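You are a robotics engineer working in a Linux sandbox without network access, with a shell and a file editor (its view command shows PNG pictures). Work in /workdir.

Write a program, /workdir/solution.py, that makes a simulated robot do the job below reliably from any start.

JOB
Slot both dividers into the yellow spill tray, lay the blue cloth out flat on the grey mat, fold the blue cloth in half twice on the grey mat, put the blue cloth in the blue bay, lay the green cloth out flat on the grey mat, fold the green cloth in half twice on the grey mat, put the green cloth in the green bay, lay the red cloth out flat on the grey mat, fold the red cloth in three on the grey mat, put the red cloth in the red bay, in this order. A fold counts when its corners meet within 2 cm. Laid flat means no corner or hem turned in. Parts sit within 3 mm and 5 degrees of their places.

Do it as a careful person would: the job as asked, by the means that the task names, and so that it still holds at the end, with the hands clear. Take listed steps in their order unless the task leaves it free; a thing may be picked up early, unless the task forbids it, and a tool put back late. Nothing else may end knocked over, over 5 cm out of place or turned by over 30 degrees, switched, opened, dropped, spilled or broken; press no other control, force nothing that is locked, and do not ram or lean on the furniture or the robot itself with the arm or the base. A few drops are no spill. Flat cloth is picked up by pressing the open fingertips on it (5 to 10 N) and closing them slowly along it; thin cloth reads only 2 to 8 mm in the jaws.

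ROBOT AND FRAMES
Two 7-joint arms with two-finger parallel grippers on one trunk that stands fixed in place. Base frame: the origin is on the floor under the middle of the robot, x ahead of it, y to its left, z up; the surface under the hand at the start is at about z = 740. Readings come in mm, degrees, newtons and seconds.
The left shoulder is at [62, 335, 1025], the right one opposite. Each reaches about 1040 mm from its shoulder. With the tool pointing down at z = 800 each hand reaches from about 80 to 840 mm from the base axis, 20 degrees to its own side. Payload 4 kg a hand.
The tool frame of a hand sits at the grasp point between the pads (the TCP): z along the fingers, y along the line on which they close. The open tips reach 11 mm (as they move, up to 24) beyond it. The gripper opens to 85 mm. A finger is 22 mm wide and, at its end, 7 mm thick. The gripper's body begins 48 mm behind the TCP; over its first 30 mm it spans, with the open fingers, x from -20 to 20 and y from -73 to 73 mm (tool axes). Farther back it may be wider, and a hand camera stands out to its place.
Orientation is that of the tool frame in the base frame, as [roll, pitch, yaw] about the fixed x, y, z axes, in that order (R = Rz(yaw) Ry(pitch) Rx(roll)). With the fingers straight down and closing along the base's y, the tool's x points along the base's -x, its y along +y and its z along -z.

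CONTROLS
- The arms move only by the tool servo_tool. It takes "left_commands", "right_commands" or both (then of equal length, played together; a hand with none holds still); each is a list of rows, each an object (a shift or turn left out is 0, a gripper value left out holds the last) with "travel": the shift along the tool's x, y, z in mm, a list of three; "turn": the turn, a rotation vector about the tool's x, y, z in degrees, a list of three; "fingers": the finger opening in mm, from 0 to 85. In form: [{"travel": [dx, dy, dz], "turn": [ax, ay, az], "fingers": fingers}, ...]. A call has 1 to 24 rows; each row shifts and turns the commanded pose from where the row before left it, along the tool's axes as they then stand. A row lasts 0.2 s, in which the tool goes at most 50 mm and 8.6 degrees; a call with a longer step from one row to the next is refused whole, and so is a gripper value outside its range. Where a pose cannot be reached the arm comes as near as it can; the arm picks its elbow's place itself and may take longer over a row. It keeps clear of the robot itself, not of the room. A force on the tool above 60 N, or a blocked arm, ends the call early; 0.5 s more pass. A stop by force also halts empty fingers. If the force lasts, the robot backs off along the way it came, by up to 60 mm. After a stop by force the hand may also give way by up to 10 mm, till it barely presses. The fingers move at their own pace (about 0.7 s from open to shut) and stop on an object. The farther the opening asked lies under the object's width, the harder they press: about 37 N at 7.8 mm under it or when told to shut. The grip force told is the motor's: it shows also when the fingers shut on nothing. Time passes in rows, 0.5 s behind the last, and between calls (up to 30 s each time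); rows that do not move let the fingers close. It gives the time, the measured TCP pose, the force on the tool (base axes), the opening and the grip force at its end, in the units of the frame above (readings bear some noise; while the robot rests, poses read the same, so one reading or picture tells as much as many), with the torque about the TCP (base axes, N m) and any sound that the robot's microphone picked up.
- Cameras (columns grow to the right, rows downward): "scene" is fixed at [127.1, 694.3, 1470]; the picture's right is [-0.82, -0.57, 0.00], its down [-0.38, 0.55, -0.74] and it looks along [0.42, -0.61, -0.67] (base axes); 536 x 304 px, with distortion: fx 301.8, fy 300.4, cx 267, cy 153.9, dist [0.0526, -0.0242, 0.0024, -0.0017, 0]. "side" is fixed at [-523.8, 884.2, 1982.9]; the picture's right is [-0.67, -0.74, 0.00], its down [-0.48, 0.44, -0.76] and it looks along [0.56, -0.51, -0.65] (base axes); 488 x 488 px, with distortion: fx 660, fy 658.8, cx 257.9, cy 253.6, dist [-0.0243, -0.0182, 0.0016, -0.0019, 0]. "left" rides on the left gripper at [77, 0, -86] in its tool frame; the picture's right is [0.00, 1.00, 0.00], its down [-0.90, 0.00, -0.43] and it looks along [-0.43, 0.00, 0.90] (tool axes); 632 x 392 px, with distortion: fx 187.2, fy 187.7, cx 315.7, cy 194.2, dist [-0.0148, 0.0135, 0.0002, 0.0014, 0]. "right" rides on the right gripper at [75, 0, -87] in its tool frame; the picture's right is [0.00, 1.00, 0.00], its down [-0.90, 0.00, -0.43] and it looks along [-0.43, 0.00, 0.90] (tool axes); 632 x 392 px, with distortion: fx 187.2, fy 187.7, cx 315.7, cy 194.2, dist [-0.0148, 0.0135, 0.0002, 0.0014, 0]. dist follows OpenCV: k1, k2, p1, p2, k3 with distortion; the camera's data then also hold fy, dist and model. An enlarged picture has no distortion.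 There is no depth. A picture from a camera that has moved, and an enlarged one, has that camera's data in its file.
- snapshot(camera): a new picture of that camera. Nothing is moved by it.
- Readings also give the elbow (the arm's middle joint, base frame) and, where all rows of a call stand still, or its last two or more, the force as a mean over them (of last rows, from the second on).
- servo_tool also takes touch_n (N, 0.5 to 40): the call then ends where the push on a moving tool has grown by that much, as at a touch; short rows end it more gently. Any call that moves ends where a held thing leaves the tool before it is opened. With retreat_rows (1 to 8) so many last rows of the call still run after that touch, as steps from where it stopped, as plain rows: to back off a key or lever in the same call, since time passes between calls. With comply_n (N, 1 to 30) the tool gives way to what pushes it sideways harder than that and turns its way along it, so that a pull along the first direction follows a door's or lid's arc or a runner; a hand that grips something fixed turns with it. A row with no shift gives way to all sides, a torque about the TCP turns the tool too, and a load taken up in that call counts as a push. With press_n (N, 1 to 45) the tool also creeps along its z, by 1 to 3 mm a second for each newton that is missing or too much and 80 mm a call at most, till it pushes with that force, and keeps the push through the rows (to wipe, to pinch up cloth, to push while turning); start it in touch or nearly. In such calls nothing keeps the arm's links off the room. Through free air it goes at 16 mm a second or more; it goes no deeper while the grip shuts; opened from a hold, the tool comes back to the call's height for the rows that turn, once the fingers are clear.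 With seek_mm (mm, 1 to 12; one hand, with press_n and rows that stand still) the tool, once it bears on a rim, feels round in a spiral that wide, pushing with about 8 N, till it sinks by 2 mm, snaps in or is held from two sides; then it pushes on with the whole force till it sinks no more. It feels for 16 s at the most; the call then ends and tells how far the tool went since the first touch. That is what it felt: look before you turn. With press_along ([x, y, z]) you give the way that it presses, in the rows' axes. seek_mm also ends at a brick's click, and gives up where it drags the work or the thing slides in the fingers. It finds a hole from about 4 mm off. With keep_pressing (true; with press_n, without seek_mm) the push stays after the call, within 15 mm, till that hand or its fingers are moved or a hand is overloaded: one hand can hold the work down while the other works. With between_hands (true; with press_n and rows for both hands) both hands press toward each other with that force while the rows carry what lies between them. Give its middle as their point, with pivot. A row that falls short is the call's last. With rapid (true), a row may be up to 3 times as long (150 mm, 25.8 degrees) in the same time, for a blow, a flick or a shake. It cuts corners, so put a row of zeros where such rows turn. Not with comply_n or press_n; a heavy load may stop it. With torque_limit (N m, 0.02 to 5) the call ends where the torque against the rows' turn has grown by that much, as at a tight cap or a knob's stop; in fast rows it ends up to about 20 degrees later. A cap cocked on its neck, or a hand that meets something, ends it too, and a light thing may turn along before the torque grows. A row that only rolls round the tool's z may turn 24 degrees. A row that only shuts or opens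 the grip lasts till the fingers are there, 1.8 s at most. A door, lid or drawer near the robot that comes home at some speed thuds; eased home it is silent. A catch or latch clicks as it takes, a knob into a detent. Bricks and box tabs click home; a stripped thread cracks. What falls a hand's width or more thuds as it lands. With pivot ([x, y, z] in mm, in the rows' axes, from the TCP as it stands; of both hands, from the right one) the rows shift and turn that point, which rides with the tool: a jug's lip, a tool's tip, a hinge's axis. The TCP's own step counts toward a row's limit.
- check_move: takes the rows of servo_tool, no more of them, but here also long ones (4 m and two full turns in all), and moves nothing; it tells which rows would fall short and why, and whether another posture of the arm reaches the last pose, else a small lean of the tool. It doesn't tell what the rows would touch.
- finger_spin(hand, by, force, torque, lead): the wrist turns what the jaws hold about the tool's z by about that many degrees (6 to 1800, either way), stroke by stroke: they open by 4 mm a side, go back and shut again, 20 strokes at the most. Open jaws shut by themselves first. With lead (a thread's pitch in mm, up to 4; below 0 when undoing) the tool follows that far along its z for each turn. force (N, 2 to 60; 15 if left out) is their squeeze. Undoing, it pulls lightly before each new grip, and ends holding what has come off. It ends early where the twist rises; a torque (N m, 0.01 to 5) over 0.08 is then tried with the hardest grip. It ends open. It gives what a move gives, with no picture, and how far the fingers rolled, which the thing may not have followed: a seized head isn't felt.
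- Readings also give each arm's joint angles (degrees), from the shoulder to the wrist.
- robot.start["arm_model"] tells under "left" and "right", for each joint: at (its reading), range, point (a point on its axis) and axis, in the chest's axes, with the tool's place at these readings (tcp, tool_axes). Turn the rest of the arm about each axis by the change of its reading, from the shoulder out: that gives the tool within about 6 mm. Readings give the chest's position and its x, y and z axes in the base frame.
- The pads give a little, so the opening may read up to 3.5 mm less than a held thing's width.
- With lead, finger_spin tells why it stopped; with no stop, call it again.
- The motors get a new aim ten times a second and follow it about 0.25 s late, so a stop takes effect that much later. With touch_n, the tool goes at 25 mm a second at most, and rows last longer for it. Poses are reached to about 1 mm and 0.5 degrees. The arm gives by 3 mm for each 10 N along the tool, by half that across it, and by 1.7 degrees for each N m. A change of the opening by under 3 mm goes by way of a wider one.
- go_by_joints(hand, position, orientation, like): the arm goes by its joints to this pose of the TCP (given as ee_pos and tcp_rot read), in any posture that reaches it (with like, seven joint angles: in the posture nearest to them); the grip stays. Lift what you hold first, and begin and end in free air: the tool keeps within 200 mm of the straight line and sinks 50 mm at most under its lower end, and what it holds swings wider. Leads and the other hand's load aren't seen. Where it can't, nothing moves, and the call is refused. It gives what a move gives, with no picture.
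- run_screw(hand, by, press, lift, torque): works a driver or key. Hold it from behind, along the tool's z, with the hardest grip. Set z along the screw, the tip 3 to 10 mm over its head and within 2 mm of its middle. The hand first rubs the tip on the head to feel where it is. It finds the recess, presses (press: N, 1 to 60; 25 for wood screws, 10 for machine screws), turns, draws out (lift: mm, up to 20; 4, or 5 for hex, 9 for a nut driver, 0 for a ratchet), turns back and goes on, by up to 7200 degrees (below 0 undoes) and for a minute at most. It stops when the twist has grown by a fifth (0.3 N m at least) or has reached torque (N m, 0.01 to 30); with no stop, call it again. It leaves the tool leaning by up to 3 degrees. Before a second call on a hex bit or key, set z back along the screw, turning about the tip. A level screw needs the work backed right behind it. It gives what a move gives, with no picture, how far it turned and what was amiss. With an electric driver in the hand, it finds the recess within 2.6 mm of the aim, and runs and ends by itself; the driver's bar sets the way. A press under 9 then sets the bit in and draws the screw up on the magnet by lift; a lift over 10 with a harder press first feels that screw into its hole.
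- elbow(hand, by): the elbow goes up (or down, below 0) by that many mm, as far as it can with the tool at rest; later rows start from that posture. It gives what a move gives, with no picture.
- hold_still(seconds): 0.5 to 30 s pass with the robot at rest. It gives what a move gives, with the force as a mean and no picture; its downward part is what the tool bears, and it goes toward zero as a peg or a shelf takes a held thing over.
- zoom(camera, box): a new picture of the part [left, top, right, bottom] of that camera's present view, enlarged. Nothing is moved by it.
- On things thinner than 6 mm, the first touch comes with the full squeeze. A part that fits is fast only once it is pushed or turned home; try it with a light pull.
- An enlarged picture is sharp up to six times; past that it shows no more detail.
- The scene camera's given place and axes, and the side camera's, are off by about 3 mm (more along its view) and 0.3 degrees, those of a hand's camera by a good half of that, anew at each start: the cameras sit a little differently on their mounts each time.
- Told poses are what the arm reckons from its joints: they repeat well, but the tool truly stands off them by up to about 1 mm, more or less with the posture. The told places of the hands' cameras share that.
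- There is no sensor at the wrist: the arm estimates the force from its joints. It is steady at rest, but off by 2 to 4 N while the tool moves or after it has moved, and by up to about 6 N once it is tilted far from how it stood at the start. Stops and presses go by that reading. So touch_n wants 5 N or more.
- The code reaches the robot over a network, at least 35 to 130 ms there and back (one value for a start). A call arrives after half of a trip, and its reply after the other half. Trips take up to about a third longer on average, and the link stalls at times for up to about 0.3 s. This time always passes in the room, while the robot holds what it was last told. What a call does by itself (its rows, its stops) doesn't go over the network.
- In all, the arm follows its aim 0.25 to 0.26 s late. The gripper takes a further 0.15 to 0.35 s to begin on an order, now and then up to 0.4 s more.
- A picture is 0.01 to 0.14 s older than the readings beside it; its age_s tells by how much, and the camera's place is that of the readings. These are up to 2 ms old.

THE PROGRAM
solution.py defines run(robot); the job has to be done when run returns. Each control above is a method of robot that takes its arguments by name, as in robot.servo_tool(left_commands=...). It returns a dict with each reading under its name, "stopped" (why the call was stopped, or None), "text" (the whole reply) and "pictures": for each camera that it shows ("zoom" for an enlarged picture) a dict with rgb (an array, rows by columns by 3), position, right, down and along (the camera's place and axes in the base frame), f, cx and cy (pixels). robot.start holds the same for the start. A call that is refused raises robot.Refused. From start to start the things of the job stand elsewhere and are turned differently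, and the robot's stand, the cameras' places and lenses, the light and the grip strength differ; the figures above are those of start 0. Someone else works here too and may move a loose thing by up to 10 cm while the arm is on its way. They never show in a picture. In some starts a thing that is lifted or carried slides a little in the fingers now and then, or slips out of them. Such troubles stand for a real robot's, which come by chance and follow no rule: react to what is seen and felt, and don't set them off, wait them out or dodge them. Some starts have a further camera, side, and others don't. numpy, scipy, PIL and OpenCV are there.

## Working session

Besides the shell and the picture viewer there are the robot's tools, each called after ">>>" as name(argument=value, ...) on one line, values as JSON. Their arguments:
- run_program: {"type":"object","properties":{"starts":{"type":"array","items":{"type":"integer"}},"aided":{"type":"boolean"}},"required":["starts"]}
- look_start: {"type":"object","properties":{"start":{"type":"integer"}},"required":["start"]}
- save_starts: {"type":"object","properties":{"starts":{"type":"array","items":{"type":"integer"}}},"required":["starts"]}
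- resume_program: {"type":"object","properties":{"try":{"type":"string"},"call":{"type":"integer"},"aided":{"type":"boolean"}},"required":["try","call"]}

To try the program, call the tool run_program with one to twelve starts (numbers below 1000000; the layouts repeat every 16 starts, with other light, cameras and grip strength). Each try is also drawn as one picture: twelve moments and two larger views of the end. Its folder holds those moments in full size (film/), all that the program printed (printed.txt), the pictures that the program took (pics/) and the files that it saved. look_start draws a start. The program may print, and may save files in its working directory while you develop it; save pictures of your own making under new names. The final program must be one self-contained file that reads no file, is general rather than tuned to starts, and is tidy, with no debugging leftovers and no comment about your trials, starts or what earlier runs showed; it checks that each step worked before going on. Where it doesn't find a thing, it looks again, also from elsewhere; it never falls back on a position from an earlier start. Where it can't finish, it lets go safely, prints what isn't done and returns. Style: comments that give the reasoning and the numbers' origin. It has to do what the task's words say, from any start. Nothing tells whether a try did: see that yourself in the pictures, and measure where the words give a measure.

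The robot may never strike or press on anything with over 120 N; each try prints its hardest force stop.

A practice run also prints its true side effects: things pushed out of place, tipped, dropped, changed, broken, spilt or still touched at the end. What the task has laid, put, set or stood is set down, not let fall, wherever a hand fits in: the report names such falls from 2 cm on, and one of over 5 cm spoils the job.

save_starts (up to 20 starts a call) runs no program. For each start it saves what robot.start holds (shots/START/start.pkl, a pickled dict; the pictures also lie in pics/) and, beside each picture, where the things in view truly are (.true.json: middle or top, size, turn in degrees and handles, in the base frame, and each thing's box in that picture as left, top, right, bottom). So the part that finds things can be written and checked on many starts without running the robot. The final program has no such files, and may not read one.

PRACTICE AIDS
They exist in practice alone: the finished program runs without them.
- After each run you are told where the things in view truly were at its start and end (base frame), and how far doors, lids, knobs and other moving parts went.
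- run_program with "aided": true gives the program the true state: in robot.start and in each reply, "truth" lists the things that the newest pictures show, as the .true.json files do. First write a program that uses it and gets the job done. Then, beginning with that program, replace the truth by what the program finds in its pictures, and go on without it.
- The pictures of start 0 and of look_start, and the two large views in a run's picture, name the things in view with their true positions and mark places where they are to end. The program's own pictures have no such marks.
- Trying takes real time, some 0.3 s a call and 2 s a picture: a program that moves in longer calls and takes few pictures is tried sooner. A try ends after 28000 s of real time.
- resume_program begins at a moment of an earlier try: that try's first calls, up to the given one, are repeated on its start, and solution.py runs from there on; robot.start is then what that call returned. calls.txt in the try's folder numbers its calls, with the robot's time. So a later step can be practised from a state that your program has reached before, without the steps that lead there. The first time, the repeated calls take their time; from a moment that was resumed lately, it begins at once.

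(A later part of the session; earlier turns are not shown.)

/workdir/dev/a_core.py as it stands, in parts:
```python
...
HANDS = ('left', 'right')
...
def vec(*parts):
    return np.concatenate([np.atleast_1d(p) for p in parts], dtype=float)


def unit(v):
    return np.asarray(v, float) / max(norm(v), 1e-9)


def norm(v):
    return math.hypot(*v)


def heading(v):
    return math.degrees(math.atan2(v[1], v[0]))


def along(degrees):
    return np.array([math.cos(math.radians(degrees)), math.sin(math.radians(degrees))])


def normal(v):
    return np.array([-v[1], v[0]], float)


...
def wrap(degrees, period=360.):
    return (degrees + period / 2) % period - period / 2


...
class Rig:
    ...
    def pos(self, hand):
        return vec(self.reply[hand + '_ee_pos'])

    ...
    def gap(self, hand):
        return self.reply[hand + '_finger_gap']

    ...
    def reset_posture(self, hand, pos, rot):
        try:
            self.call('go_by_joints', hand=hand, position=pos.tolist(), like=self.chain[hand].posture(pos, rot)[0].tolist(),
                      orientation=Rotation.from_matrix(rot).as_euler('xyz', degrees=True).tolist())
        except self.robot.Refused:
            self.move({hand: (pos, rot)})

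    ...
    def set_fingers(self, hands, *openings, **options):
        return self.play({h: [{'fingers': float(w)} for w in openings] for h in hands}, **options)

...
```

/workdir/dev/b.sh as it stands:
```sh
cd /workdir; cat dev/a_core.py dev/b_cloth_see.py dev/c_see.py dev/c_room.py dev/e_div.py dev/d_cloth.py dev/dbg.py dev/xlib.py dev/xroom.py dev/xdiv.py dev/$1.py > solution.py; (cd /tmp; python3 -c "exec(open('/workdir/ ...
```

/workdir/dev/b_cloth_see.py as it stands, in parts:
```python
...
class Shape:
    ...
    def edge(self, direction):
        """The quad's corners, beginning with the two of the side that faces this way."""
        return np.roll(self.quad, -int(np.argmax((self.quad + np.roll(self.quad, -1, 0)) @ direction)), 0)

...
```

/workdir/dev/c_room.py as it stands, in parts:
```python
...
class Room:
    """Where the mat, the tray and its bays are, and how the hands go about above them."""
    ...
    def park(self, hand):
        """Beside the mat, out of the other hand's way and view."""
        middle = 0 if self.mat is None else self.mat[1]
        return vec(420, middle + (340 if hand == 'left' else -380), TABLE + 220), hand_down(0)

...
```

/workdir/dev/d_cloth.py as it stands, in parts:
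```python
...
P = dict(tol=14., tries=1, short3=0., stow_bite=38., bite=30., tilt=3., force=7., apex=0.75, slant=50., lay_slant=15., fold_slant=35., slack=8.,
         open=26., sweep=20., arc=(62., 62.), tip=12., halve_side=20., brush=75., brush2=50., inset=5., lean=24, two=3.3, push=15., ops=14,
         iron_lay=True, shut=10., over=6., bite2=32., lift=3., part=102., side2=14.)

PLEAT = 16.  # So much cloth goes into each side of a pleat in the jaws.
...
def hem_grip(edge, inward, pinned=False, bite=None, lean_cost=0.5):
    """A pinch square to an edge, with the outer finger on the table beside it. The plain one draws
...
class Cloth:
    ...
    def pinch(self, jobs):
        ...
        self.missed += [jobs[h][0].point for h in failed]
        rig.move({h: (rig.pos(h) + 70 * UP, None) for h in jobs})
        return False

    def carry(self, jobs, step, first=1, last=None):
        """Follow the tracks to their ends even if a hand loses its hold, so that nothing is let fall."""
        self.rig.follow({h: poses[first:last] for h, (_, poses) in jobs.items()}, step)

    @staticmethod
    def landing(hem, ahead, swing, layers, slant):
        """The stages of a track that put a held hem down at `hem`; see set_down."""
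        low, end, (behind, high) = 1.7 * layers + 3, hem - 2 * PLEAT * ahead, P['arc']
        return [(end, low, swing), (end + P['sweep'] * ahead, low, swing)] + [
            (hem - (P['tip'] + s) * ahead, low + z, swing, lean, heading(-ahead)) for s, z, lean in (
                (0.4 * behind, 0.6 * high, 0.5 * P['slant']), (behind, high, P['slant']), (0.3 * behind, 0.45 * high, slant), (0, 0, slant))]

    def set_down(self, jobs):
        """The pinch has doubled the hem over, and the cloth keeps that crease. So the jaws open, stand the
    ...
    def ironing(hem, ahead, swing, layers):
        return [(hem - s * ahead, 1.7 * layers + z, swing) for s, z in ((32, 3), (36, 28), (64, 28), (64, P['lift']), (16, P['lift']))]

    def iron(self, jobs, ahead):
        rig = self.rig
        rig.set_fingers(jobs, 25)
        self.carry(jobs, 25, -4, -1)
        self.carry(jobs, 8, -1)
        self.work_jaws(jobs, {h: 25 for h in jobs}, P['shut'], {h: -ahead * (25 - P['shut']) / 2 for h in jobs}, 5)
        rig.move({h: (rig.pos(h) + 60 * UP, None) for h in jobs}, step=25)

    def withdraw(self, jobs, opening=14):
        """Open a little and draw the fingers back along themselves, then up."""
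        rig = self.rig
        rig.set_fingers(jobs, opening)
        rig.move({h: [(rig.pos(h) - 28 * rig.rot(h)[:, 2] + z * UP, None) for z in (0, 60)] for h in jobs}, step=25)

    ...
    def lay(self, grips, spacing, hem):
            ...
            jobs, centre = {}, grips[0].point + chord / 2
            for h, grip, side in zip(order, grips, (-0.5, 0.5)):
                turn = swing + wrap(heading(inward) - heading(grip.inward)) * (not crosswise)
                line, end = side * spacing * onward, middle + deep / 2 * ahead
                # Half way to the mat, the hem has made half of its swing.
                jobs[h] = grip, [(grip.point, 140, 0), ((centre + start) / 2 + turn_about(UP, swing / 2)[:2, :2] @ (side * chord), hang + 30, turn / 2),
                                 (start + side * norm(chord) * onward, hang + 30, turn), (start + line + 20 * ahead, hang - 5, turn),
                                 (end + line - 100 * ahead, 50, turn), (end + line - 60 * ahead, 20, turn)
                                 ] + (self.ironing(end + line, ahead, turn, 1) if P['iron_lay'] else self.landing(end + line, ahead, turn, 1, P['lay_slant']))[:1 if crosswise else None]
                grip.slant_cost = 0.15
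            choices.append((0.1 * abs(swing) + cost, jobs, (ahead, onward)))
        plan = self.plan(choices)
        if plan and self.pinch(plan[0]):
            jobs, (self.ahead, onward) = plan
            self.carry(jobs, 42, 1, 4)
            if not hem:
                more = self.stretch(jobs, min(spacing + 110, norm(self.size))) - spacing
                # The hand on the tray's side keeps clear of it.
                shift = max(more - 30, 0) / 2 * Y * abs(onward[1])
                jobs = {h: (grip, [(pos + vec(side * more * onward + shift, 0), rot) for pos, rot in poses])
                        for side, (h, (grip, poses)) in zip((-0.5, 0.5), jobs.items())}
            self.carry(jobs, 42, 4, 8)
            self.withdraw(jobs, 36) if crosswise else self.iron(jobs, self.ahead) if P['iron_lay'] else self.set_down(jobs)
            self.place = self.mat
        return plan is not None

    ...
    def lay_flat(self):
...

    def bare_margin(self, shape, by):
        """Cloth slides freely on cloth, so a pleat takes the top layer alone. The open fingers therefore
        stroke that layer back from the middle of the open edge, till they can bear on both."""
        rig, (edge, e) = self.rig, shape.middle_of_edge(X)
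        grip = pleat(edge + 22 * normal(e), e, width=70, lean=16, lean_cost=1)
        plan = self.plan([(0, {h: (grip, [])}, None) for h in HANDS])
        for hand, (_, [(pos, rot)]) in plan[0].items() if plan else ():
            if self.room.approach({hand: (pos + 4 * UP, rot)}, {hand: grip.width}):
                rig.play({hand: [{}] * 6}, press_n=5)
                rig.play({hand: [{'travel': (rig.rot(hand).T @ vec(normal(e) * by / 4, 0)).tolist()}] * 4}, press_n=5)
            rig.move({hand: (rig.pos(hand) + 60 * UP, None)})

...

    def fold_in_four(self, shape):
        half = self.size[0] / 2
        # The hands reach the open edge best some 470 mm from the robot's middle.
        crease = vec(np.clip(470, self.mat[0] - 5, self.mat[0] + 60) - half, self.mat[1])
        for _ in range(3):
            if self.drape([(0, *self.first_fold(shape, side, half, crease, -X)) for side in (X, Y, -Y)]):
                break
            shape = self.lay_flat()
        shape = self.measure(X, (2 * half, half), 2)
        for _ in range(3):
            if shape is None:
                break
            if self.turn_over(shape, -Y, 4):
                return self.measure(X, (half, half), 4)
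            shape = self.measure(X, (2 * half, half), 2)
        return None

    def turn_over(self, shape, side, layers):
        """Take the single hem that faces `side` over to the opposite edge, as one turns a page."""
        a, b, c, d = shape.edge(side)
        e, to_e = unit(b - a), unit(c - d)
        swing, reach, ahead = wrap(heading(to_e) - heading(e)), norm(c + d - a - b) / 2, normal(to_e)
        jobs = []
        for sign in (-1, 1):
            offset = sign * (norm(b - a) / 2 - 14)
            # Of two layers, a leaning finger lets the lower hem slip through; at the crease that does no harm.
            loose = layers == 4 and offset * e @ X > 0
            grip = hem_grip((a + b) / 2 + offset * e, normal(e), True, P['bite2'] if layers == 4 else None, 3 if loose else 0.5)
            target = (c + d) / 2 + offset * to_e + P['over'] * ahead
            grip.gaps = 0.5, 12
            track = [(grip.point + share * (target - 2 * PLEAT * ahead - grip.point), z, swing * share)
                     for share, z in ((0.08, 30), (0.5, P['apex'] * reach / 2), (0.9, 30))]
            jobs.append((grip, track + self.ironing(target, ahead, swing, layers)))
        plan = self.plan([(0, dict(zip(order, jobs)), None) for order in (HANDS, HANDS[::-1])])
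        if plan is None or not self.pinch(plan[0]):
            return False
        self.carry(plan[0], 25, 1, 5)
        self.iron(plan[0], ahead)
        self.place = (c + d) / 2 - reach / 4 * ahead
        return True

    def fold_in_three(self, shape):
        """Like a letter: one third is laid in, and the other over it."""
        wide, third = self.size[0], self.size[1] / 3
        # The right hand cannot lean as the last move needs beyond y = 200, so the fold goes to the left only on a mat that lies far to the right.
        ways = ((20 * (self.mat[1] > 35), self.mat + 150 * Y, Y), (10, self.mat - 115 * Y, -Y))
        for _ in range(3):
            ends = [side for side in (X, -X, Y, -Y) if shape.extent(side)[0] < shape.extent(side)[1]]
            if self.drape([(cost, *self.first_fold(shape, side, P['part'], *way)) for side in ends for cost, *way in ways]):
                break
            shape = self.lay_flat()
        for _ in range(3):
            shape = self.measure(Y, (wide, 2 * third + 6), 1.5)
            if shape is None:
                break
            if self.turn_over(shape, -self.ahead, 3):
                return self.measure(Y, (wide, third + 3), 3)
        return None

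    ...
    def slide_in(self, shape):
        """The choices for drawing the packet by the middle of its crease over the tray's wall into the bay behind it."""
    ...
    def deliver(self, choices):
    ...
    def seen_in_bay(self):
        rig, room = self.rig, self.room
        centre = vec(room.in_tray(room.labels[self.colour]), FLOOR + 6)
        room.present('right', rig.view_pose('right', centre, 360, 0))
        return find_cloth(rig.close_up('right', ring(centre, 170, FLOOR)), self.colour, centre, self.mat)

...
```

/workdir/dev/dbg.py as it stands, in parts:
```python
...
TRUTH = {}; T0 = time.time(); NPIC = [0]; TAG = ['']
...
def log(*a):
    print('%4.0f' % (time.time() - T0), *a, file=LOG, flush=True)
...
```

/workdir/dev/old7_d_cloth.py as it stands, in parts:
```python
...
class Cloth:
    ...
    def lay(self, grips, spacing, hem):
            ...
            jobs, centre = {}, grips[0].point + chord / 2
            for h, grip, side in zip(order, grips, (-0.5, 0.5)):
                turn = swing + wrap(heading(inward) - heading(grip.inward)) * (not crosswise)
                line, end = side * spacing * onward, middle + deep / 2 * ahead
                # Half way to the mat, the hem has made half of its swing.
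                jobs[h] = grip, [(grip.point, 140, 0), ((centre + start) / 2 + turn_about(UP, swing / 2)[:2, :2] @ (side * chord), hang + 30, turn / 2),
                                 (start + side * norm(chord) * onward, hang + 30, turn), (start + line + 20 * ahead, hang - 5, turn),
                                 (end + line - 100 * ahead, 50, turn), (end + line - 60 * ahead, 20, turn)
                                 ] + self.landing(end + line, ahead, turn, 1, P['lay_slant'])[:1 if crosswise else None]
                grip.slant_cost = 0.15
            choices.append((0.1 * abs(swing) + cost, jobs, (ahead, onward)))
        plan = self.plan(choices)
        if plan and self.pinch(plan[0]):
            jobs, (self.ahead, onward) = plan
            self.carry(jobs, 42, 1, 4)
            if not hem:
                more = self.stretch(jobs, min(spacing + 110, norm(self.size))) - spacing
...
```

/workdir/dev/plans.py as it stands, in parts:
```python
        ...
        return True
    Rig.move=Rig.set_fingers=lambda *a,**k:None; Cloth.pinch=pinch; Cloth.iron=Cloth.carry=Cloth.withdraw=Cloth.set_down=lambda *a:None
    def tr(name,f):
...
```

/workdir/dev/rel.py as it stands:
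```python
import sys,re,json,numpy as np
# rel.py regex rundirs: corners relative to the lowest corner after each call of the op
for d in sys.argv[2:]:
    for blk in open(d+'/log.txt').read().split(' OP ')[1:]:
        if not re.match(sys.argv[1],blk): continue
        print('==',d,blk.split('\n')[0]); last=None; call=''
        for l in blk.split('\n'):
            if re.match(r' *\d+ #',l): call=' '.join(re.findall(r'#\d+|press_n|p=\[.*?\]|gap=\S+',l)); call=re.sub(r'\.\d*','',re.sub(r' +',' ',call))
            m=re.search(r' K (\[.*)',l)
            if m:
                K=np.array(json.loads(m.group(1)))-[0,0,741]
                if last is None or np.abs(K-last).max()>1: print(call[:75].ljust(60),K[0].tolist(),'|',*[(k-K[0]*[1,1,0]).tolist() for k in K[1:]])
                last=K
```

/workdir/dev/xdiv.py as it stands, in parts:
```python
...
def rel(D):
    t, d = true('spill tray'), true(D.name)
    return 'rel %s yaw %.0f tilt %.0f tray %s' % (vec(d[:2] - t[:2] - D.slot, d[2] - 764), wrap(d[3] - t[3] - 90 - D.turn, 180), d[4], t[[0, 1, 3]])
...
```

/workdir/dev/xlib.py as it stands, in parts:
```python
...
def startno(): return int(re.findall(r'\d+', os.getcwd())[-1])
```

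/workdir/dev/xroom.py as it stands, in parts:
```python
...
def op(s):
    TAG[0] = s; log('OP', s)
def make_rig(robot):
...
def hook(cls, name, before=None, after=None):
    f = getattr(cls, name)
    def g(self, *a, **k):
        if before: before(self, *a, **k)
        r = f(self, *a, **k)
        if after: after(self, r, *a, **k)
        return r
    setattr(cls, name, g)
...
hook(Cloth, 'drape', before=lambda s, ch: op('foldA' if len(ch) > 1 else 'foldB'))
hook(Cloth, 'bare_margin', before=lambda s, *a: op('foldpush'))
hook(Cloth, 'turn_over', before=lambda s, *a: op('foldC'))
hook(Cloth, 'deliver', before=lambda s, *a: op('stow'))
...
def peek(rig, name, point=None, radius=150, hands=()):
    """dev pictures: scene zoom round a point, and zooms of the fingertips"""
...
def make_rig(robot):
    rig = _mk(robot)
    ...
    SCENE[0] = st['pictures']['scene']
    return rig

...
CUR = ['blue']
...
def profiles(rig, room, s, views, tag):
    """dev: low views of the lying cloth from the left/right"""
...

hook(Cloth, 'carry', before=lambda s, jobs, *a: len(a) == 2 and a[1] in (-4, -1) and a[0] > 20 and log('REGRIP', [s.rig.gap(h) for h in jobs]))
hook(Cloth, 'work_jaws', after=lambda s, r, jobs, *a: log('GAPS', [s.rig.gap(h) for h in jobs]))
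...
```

```bash
cd /workdir; cp dev/d_cloth.py dev/old8_d_cloth.py
python3 - <<'E'
import re
s=open('dev/d_cloth.py').read()
a=s.index("    @staticmethod\n    def ironing"); b=s.index("    def withdraw")
s=s[:a]+s[b:]
s=s.replace("(self.ironing(end + line, ahead, turn, 1) if P['iron_lay'] else self.landing(end + line, ahead, turn, 1, P['lay_slant']))[:1 if crosswise else None]","self.landing(end + line, ahead, turn, 1, P['lay_slant'])[:1 if crosswise else None]")
s=s.replace("self.iron(jobs, self.ahead) if P['iron_lay'] else self.set_down(jobs)","self.set_down(jobs)")
a=s.index("    def bare_margin"); b=s.index("    def fold_in_four")
s=s[:a]+s[b:]
a=s.index("    def turn_over"); b=s.index("    def fold_in_three")
s=s[:a]+'''    def turn_over(self, shape, side, layers):
        """Take the single hem that faces `side` over to the opposite edge, as one turns a page."""
        a, b, c, d = shape.edge(side)
        e, to_e = unit(b - a), unit(c - d)
        swing, reach, ahead = wrap(heading(to_e) - heading(e)), norm(c + d - a - b) / 2, normal(to_e)
        jobs, low = [], 1.7 * layers + P['low']
        for sign in (-1, 1):
            offset = sign * (norm(b - a) / 2 - 14)
            # Of two layers, a leaning finger lets the lower hem slip through; at the crease that does no harm.
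            loose = layers != 4 or offset * e @ X > 0
            hem, target = (a + b) / 2 + offset * e, (c + d) / 2 + offset * to_e + P['over'] * ahead
            grip = hem_grip(hem, normal(e), True, P['bite2'] if layers == 4 else None, 3 if loose and layers == 4 else 0.5)
            grip.gaps, grip.slant_cost = (0.5, 12), 0.4 if loose else 0.1

            def page(angle, free, slant=0):
                """The stage with so much of the page raised by the angle, as it would stand if it were stiff."""
                x, z = free * along(180 - angle)
                share = 0.5 + x / reach
                return hem + share * (target - hem), max(z, low), swing * share, slant, heading(-ahead)

            first, second = reach / 2 - 2 * PLEAT, reach / 2 - P['tip']
            track = [page(angle, first) for angle in (20, 70, 120, 160, 180)] + [page(180, first + P['sweep'])]
            track += [page(angle, share * second) for angle, share in ((150, 0.95), (100, 0.9), (50, 0.85), (0, P['back']))]
            track += [page(angle, share * second, slant * P['slant2']) for angle, share, slant in ((45, 0.9, 0), (90, 0.95, 0.4), (135, 0.97, 0.8), (165, 1, 1), (174, 1, 1))]
            jobs.append((grip, track))
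        plan = self.plan([(0, dict(zip(order, jobs)), None) for order in (HANDS, HANDS[::-1])])
        if plan is None or not self.pinch(plan[0]):
            return False
        jobs = plan[0]
        self.carry(jobs, 25, 1, 6)
        self.rig.set_fingers(jobs, P['open'])
        self.carry(jobs, 7, 6, 7)
        self.rig.set_fingers(jobs, 0)
        if all(self.rig.gap(h) > 0.5 for h in jobs):
            self.carry(jobs, 25, 7, 11)
            self.carry(jobs, 25, 11)
        else:
            self.carry(jobs, 25, -1)
        self.withdraw(jobs)
        self.place = (c + d) / 2 - reach / 4 * ahead
        return True

'''+s[b:]
s=s.replace("iron_lay=True, shut=10., over=6.,","low=3., back=0.8, slant2=48., over=0.,")
open('dev/d_cloth.py','w').write(s)
x=open('dev/xroom.py').read()
x=x.replace("hook(Cloth, 'bare_margin', before=lambda s, *a: op('foldpush'))\n","")
x=x.replace("len(a) == 2 and a[1] in (-4, -1) and a[0] > 20","(len(a) == 2 and a[1] in (-4, -1) and a[0] > 20 or a == (25, 7, 11))")
open('dev/xroom.py','w').write(x)
E
sed -i 's/Cloth.iron=//' dev/plans.py; python3 dev/plans.py | grep -E "F2|R2|^\["
cat > dev/x24.py <<'E'
def quick_room(rig):
    room = Room(rig); room.mat = vec(TRUTH['grey mat']['top'][:2]); room.tray = vec(room.mat + (30, -350), 0)
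    room.labels = {'blue': vec(-85, 67), 'green': vec(85, 67), 'red': vec(0, -83)}
    for h in HANDS: rig.reset_posture(h, *room.park(h))
    return room
def _pk2(s, r, jobs, *a):
    if TAG[0] == 'foldC' and a in ((25, 1, 6), (7, 6, 7)): peek(s.rig, 'ph%d' % a[1], hands=[max(jobs, key=lambda h: s.rig.pos(h)[0])])
hook(Cloth, 'carry', after=_pk2)
def run(robot):
    rig = make_rig(robot); room = quick_room(rig); CUR[0] = None; n = startno()
    LIMIT[0] = 100
    c = 'blue'
    op('begin ' + c); C = Cloth(rig, room, c); CUR[0] = c; C.place = vec(TRUTH[c + ' cloth']['centre'][:2])
    try:
        s = C.fold_in_four(C.lay_flat())
        if s: profiles(rig, room, s, [('left', -90)], 'side'); C.deliver(C.slide_in(s)); C.seen_in_bay()
    except Trouble as e: log('!! TROUBLE', e)
E
bash dev/b.sh x24
```

```text
[425.  60.]
   F2 ['R[24,24,24,24,24,24,24,24,24,24,24,24,29,42,46,46] L[3,3,3,3,3,3,3,3,3,3,3,3,16,35,45,45]'] 
   R2 ['R[3,3,3,3,3,3,3,3,3,3,3,3,16,35,45,45] L[9,9,9,9,9,9,9,9,9,9,9,9,18,36,46,46]'] 
[475.  10.]
   F2 ['R[3,3,3,3,3,3,3,3,3,3,3,3,16,35,38,38] L[16,16,16,16,16,16,16,16,16,16,16,16,23,38,47,47]'] 
   R2 ['R[3,3,3,3,3,3,3,3,3,3,3,3,16,35,32,32] L[3,3,3,3,3,3,3,3,3,3,3,3,16,35,45,45]'] 
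[475. -40.]
   F2 ['L[3,3,3,3,3,3,3,3,3,3,3,3,16,35,45,45] R[16,16,16,16,16,16,16,16,16,16,16,16,23,31,26,26]'] 
   R2 ['R[3,3,3,3,3,3,3,3,3,3,3,3,16,35,39,39] L[3,3,3,3,3,3,3,3,3,3,3,3,16,35,45,45]'] 
[375. 110.]
   F2 ['R[16,16,16,16,16,16,16,16,16,16,16,16,23,34,34,34] L[3,3,3,3,3,3,3,3,3,3,3,3,16,35,45,45]'] 
   R2 ['R[3,3,3,3,3,3,3,3,3,3,3,3,16,35,45,45] L[9,9,9,9,9,9,9,9,9,9,9,9,18,36,46,46]'] 
[475.  60.]
   F2 ['R[24,24,24,24,24,24,24,24,24,24,24,24,29,42,46,46] L[3,3,3,3,3,3,3,3,3,3,3,3,16,35,45,45]'] 
   R2 ['R[3,3,3,3,3,3,3,3,3,3,3,3,16,35,45,45] L[3,3,3,3,3,3,3,3,3,3,3,3,16,35,45,45]'] 
[425. 110.]
   F2 ['R[16,16,16,16,16,16,16,16,16,16,16,16,23,34,29,29] L[3,3,3,3,3,3,3,3,3,3,3,3,16,35,45,45]'] 
   R2 ['R[3,3,3,3,3,3,3,3,3,3,3,3,16,35,45,45] L[9,9,9,9,9,9,9,9,9,9,9,9,18,36,46,46]'] 
[425.  10.]
   F2 ['R[3,3,3,3,3,3,3,3,3,3,3,3,16,35,38,38] L[16,16,16,16,16,16,16,16,16,16,16,16,23,38,47,47]'] 
   R2 ['R[3,3,3,3,3,3,3,3,3,3,3,3,16,35,35,35] L[3,3,3,3,3,3,3,3,3,3,3,3,16,35,45,45]'] 
[425. -40.]
   F2 ['L[3,3,3,3,3,3,3,3,3,3,3,3,16,35,45,45] R[16,16,16,16,16,16,16,16,16,16,16,16,23,31,26,26]'] 
   R2 ['R[3,3,3,3,3,3,3,3,3,3,3,3,16,35,38,38] L[3,3,3,3,3,3,3,3,3,3,3,3,16,35,45,45]'] 
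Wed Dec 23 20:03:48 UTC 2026
```

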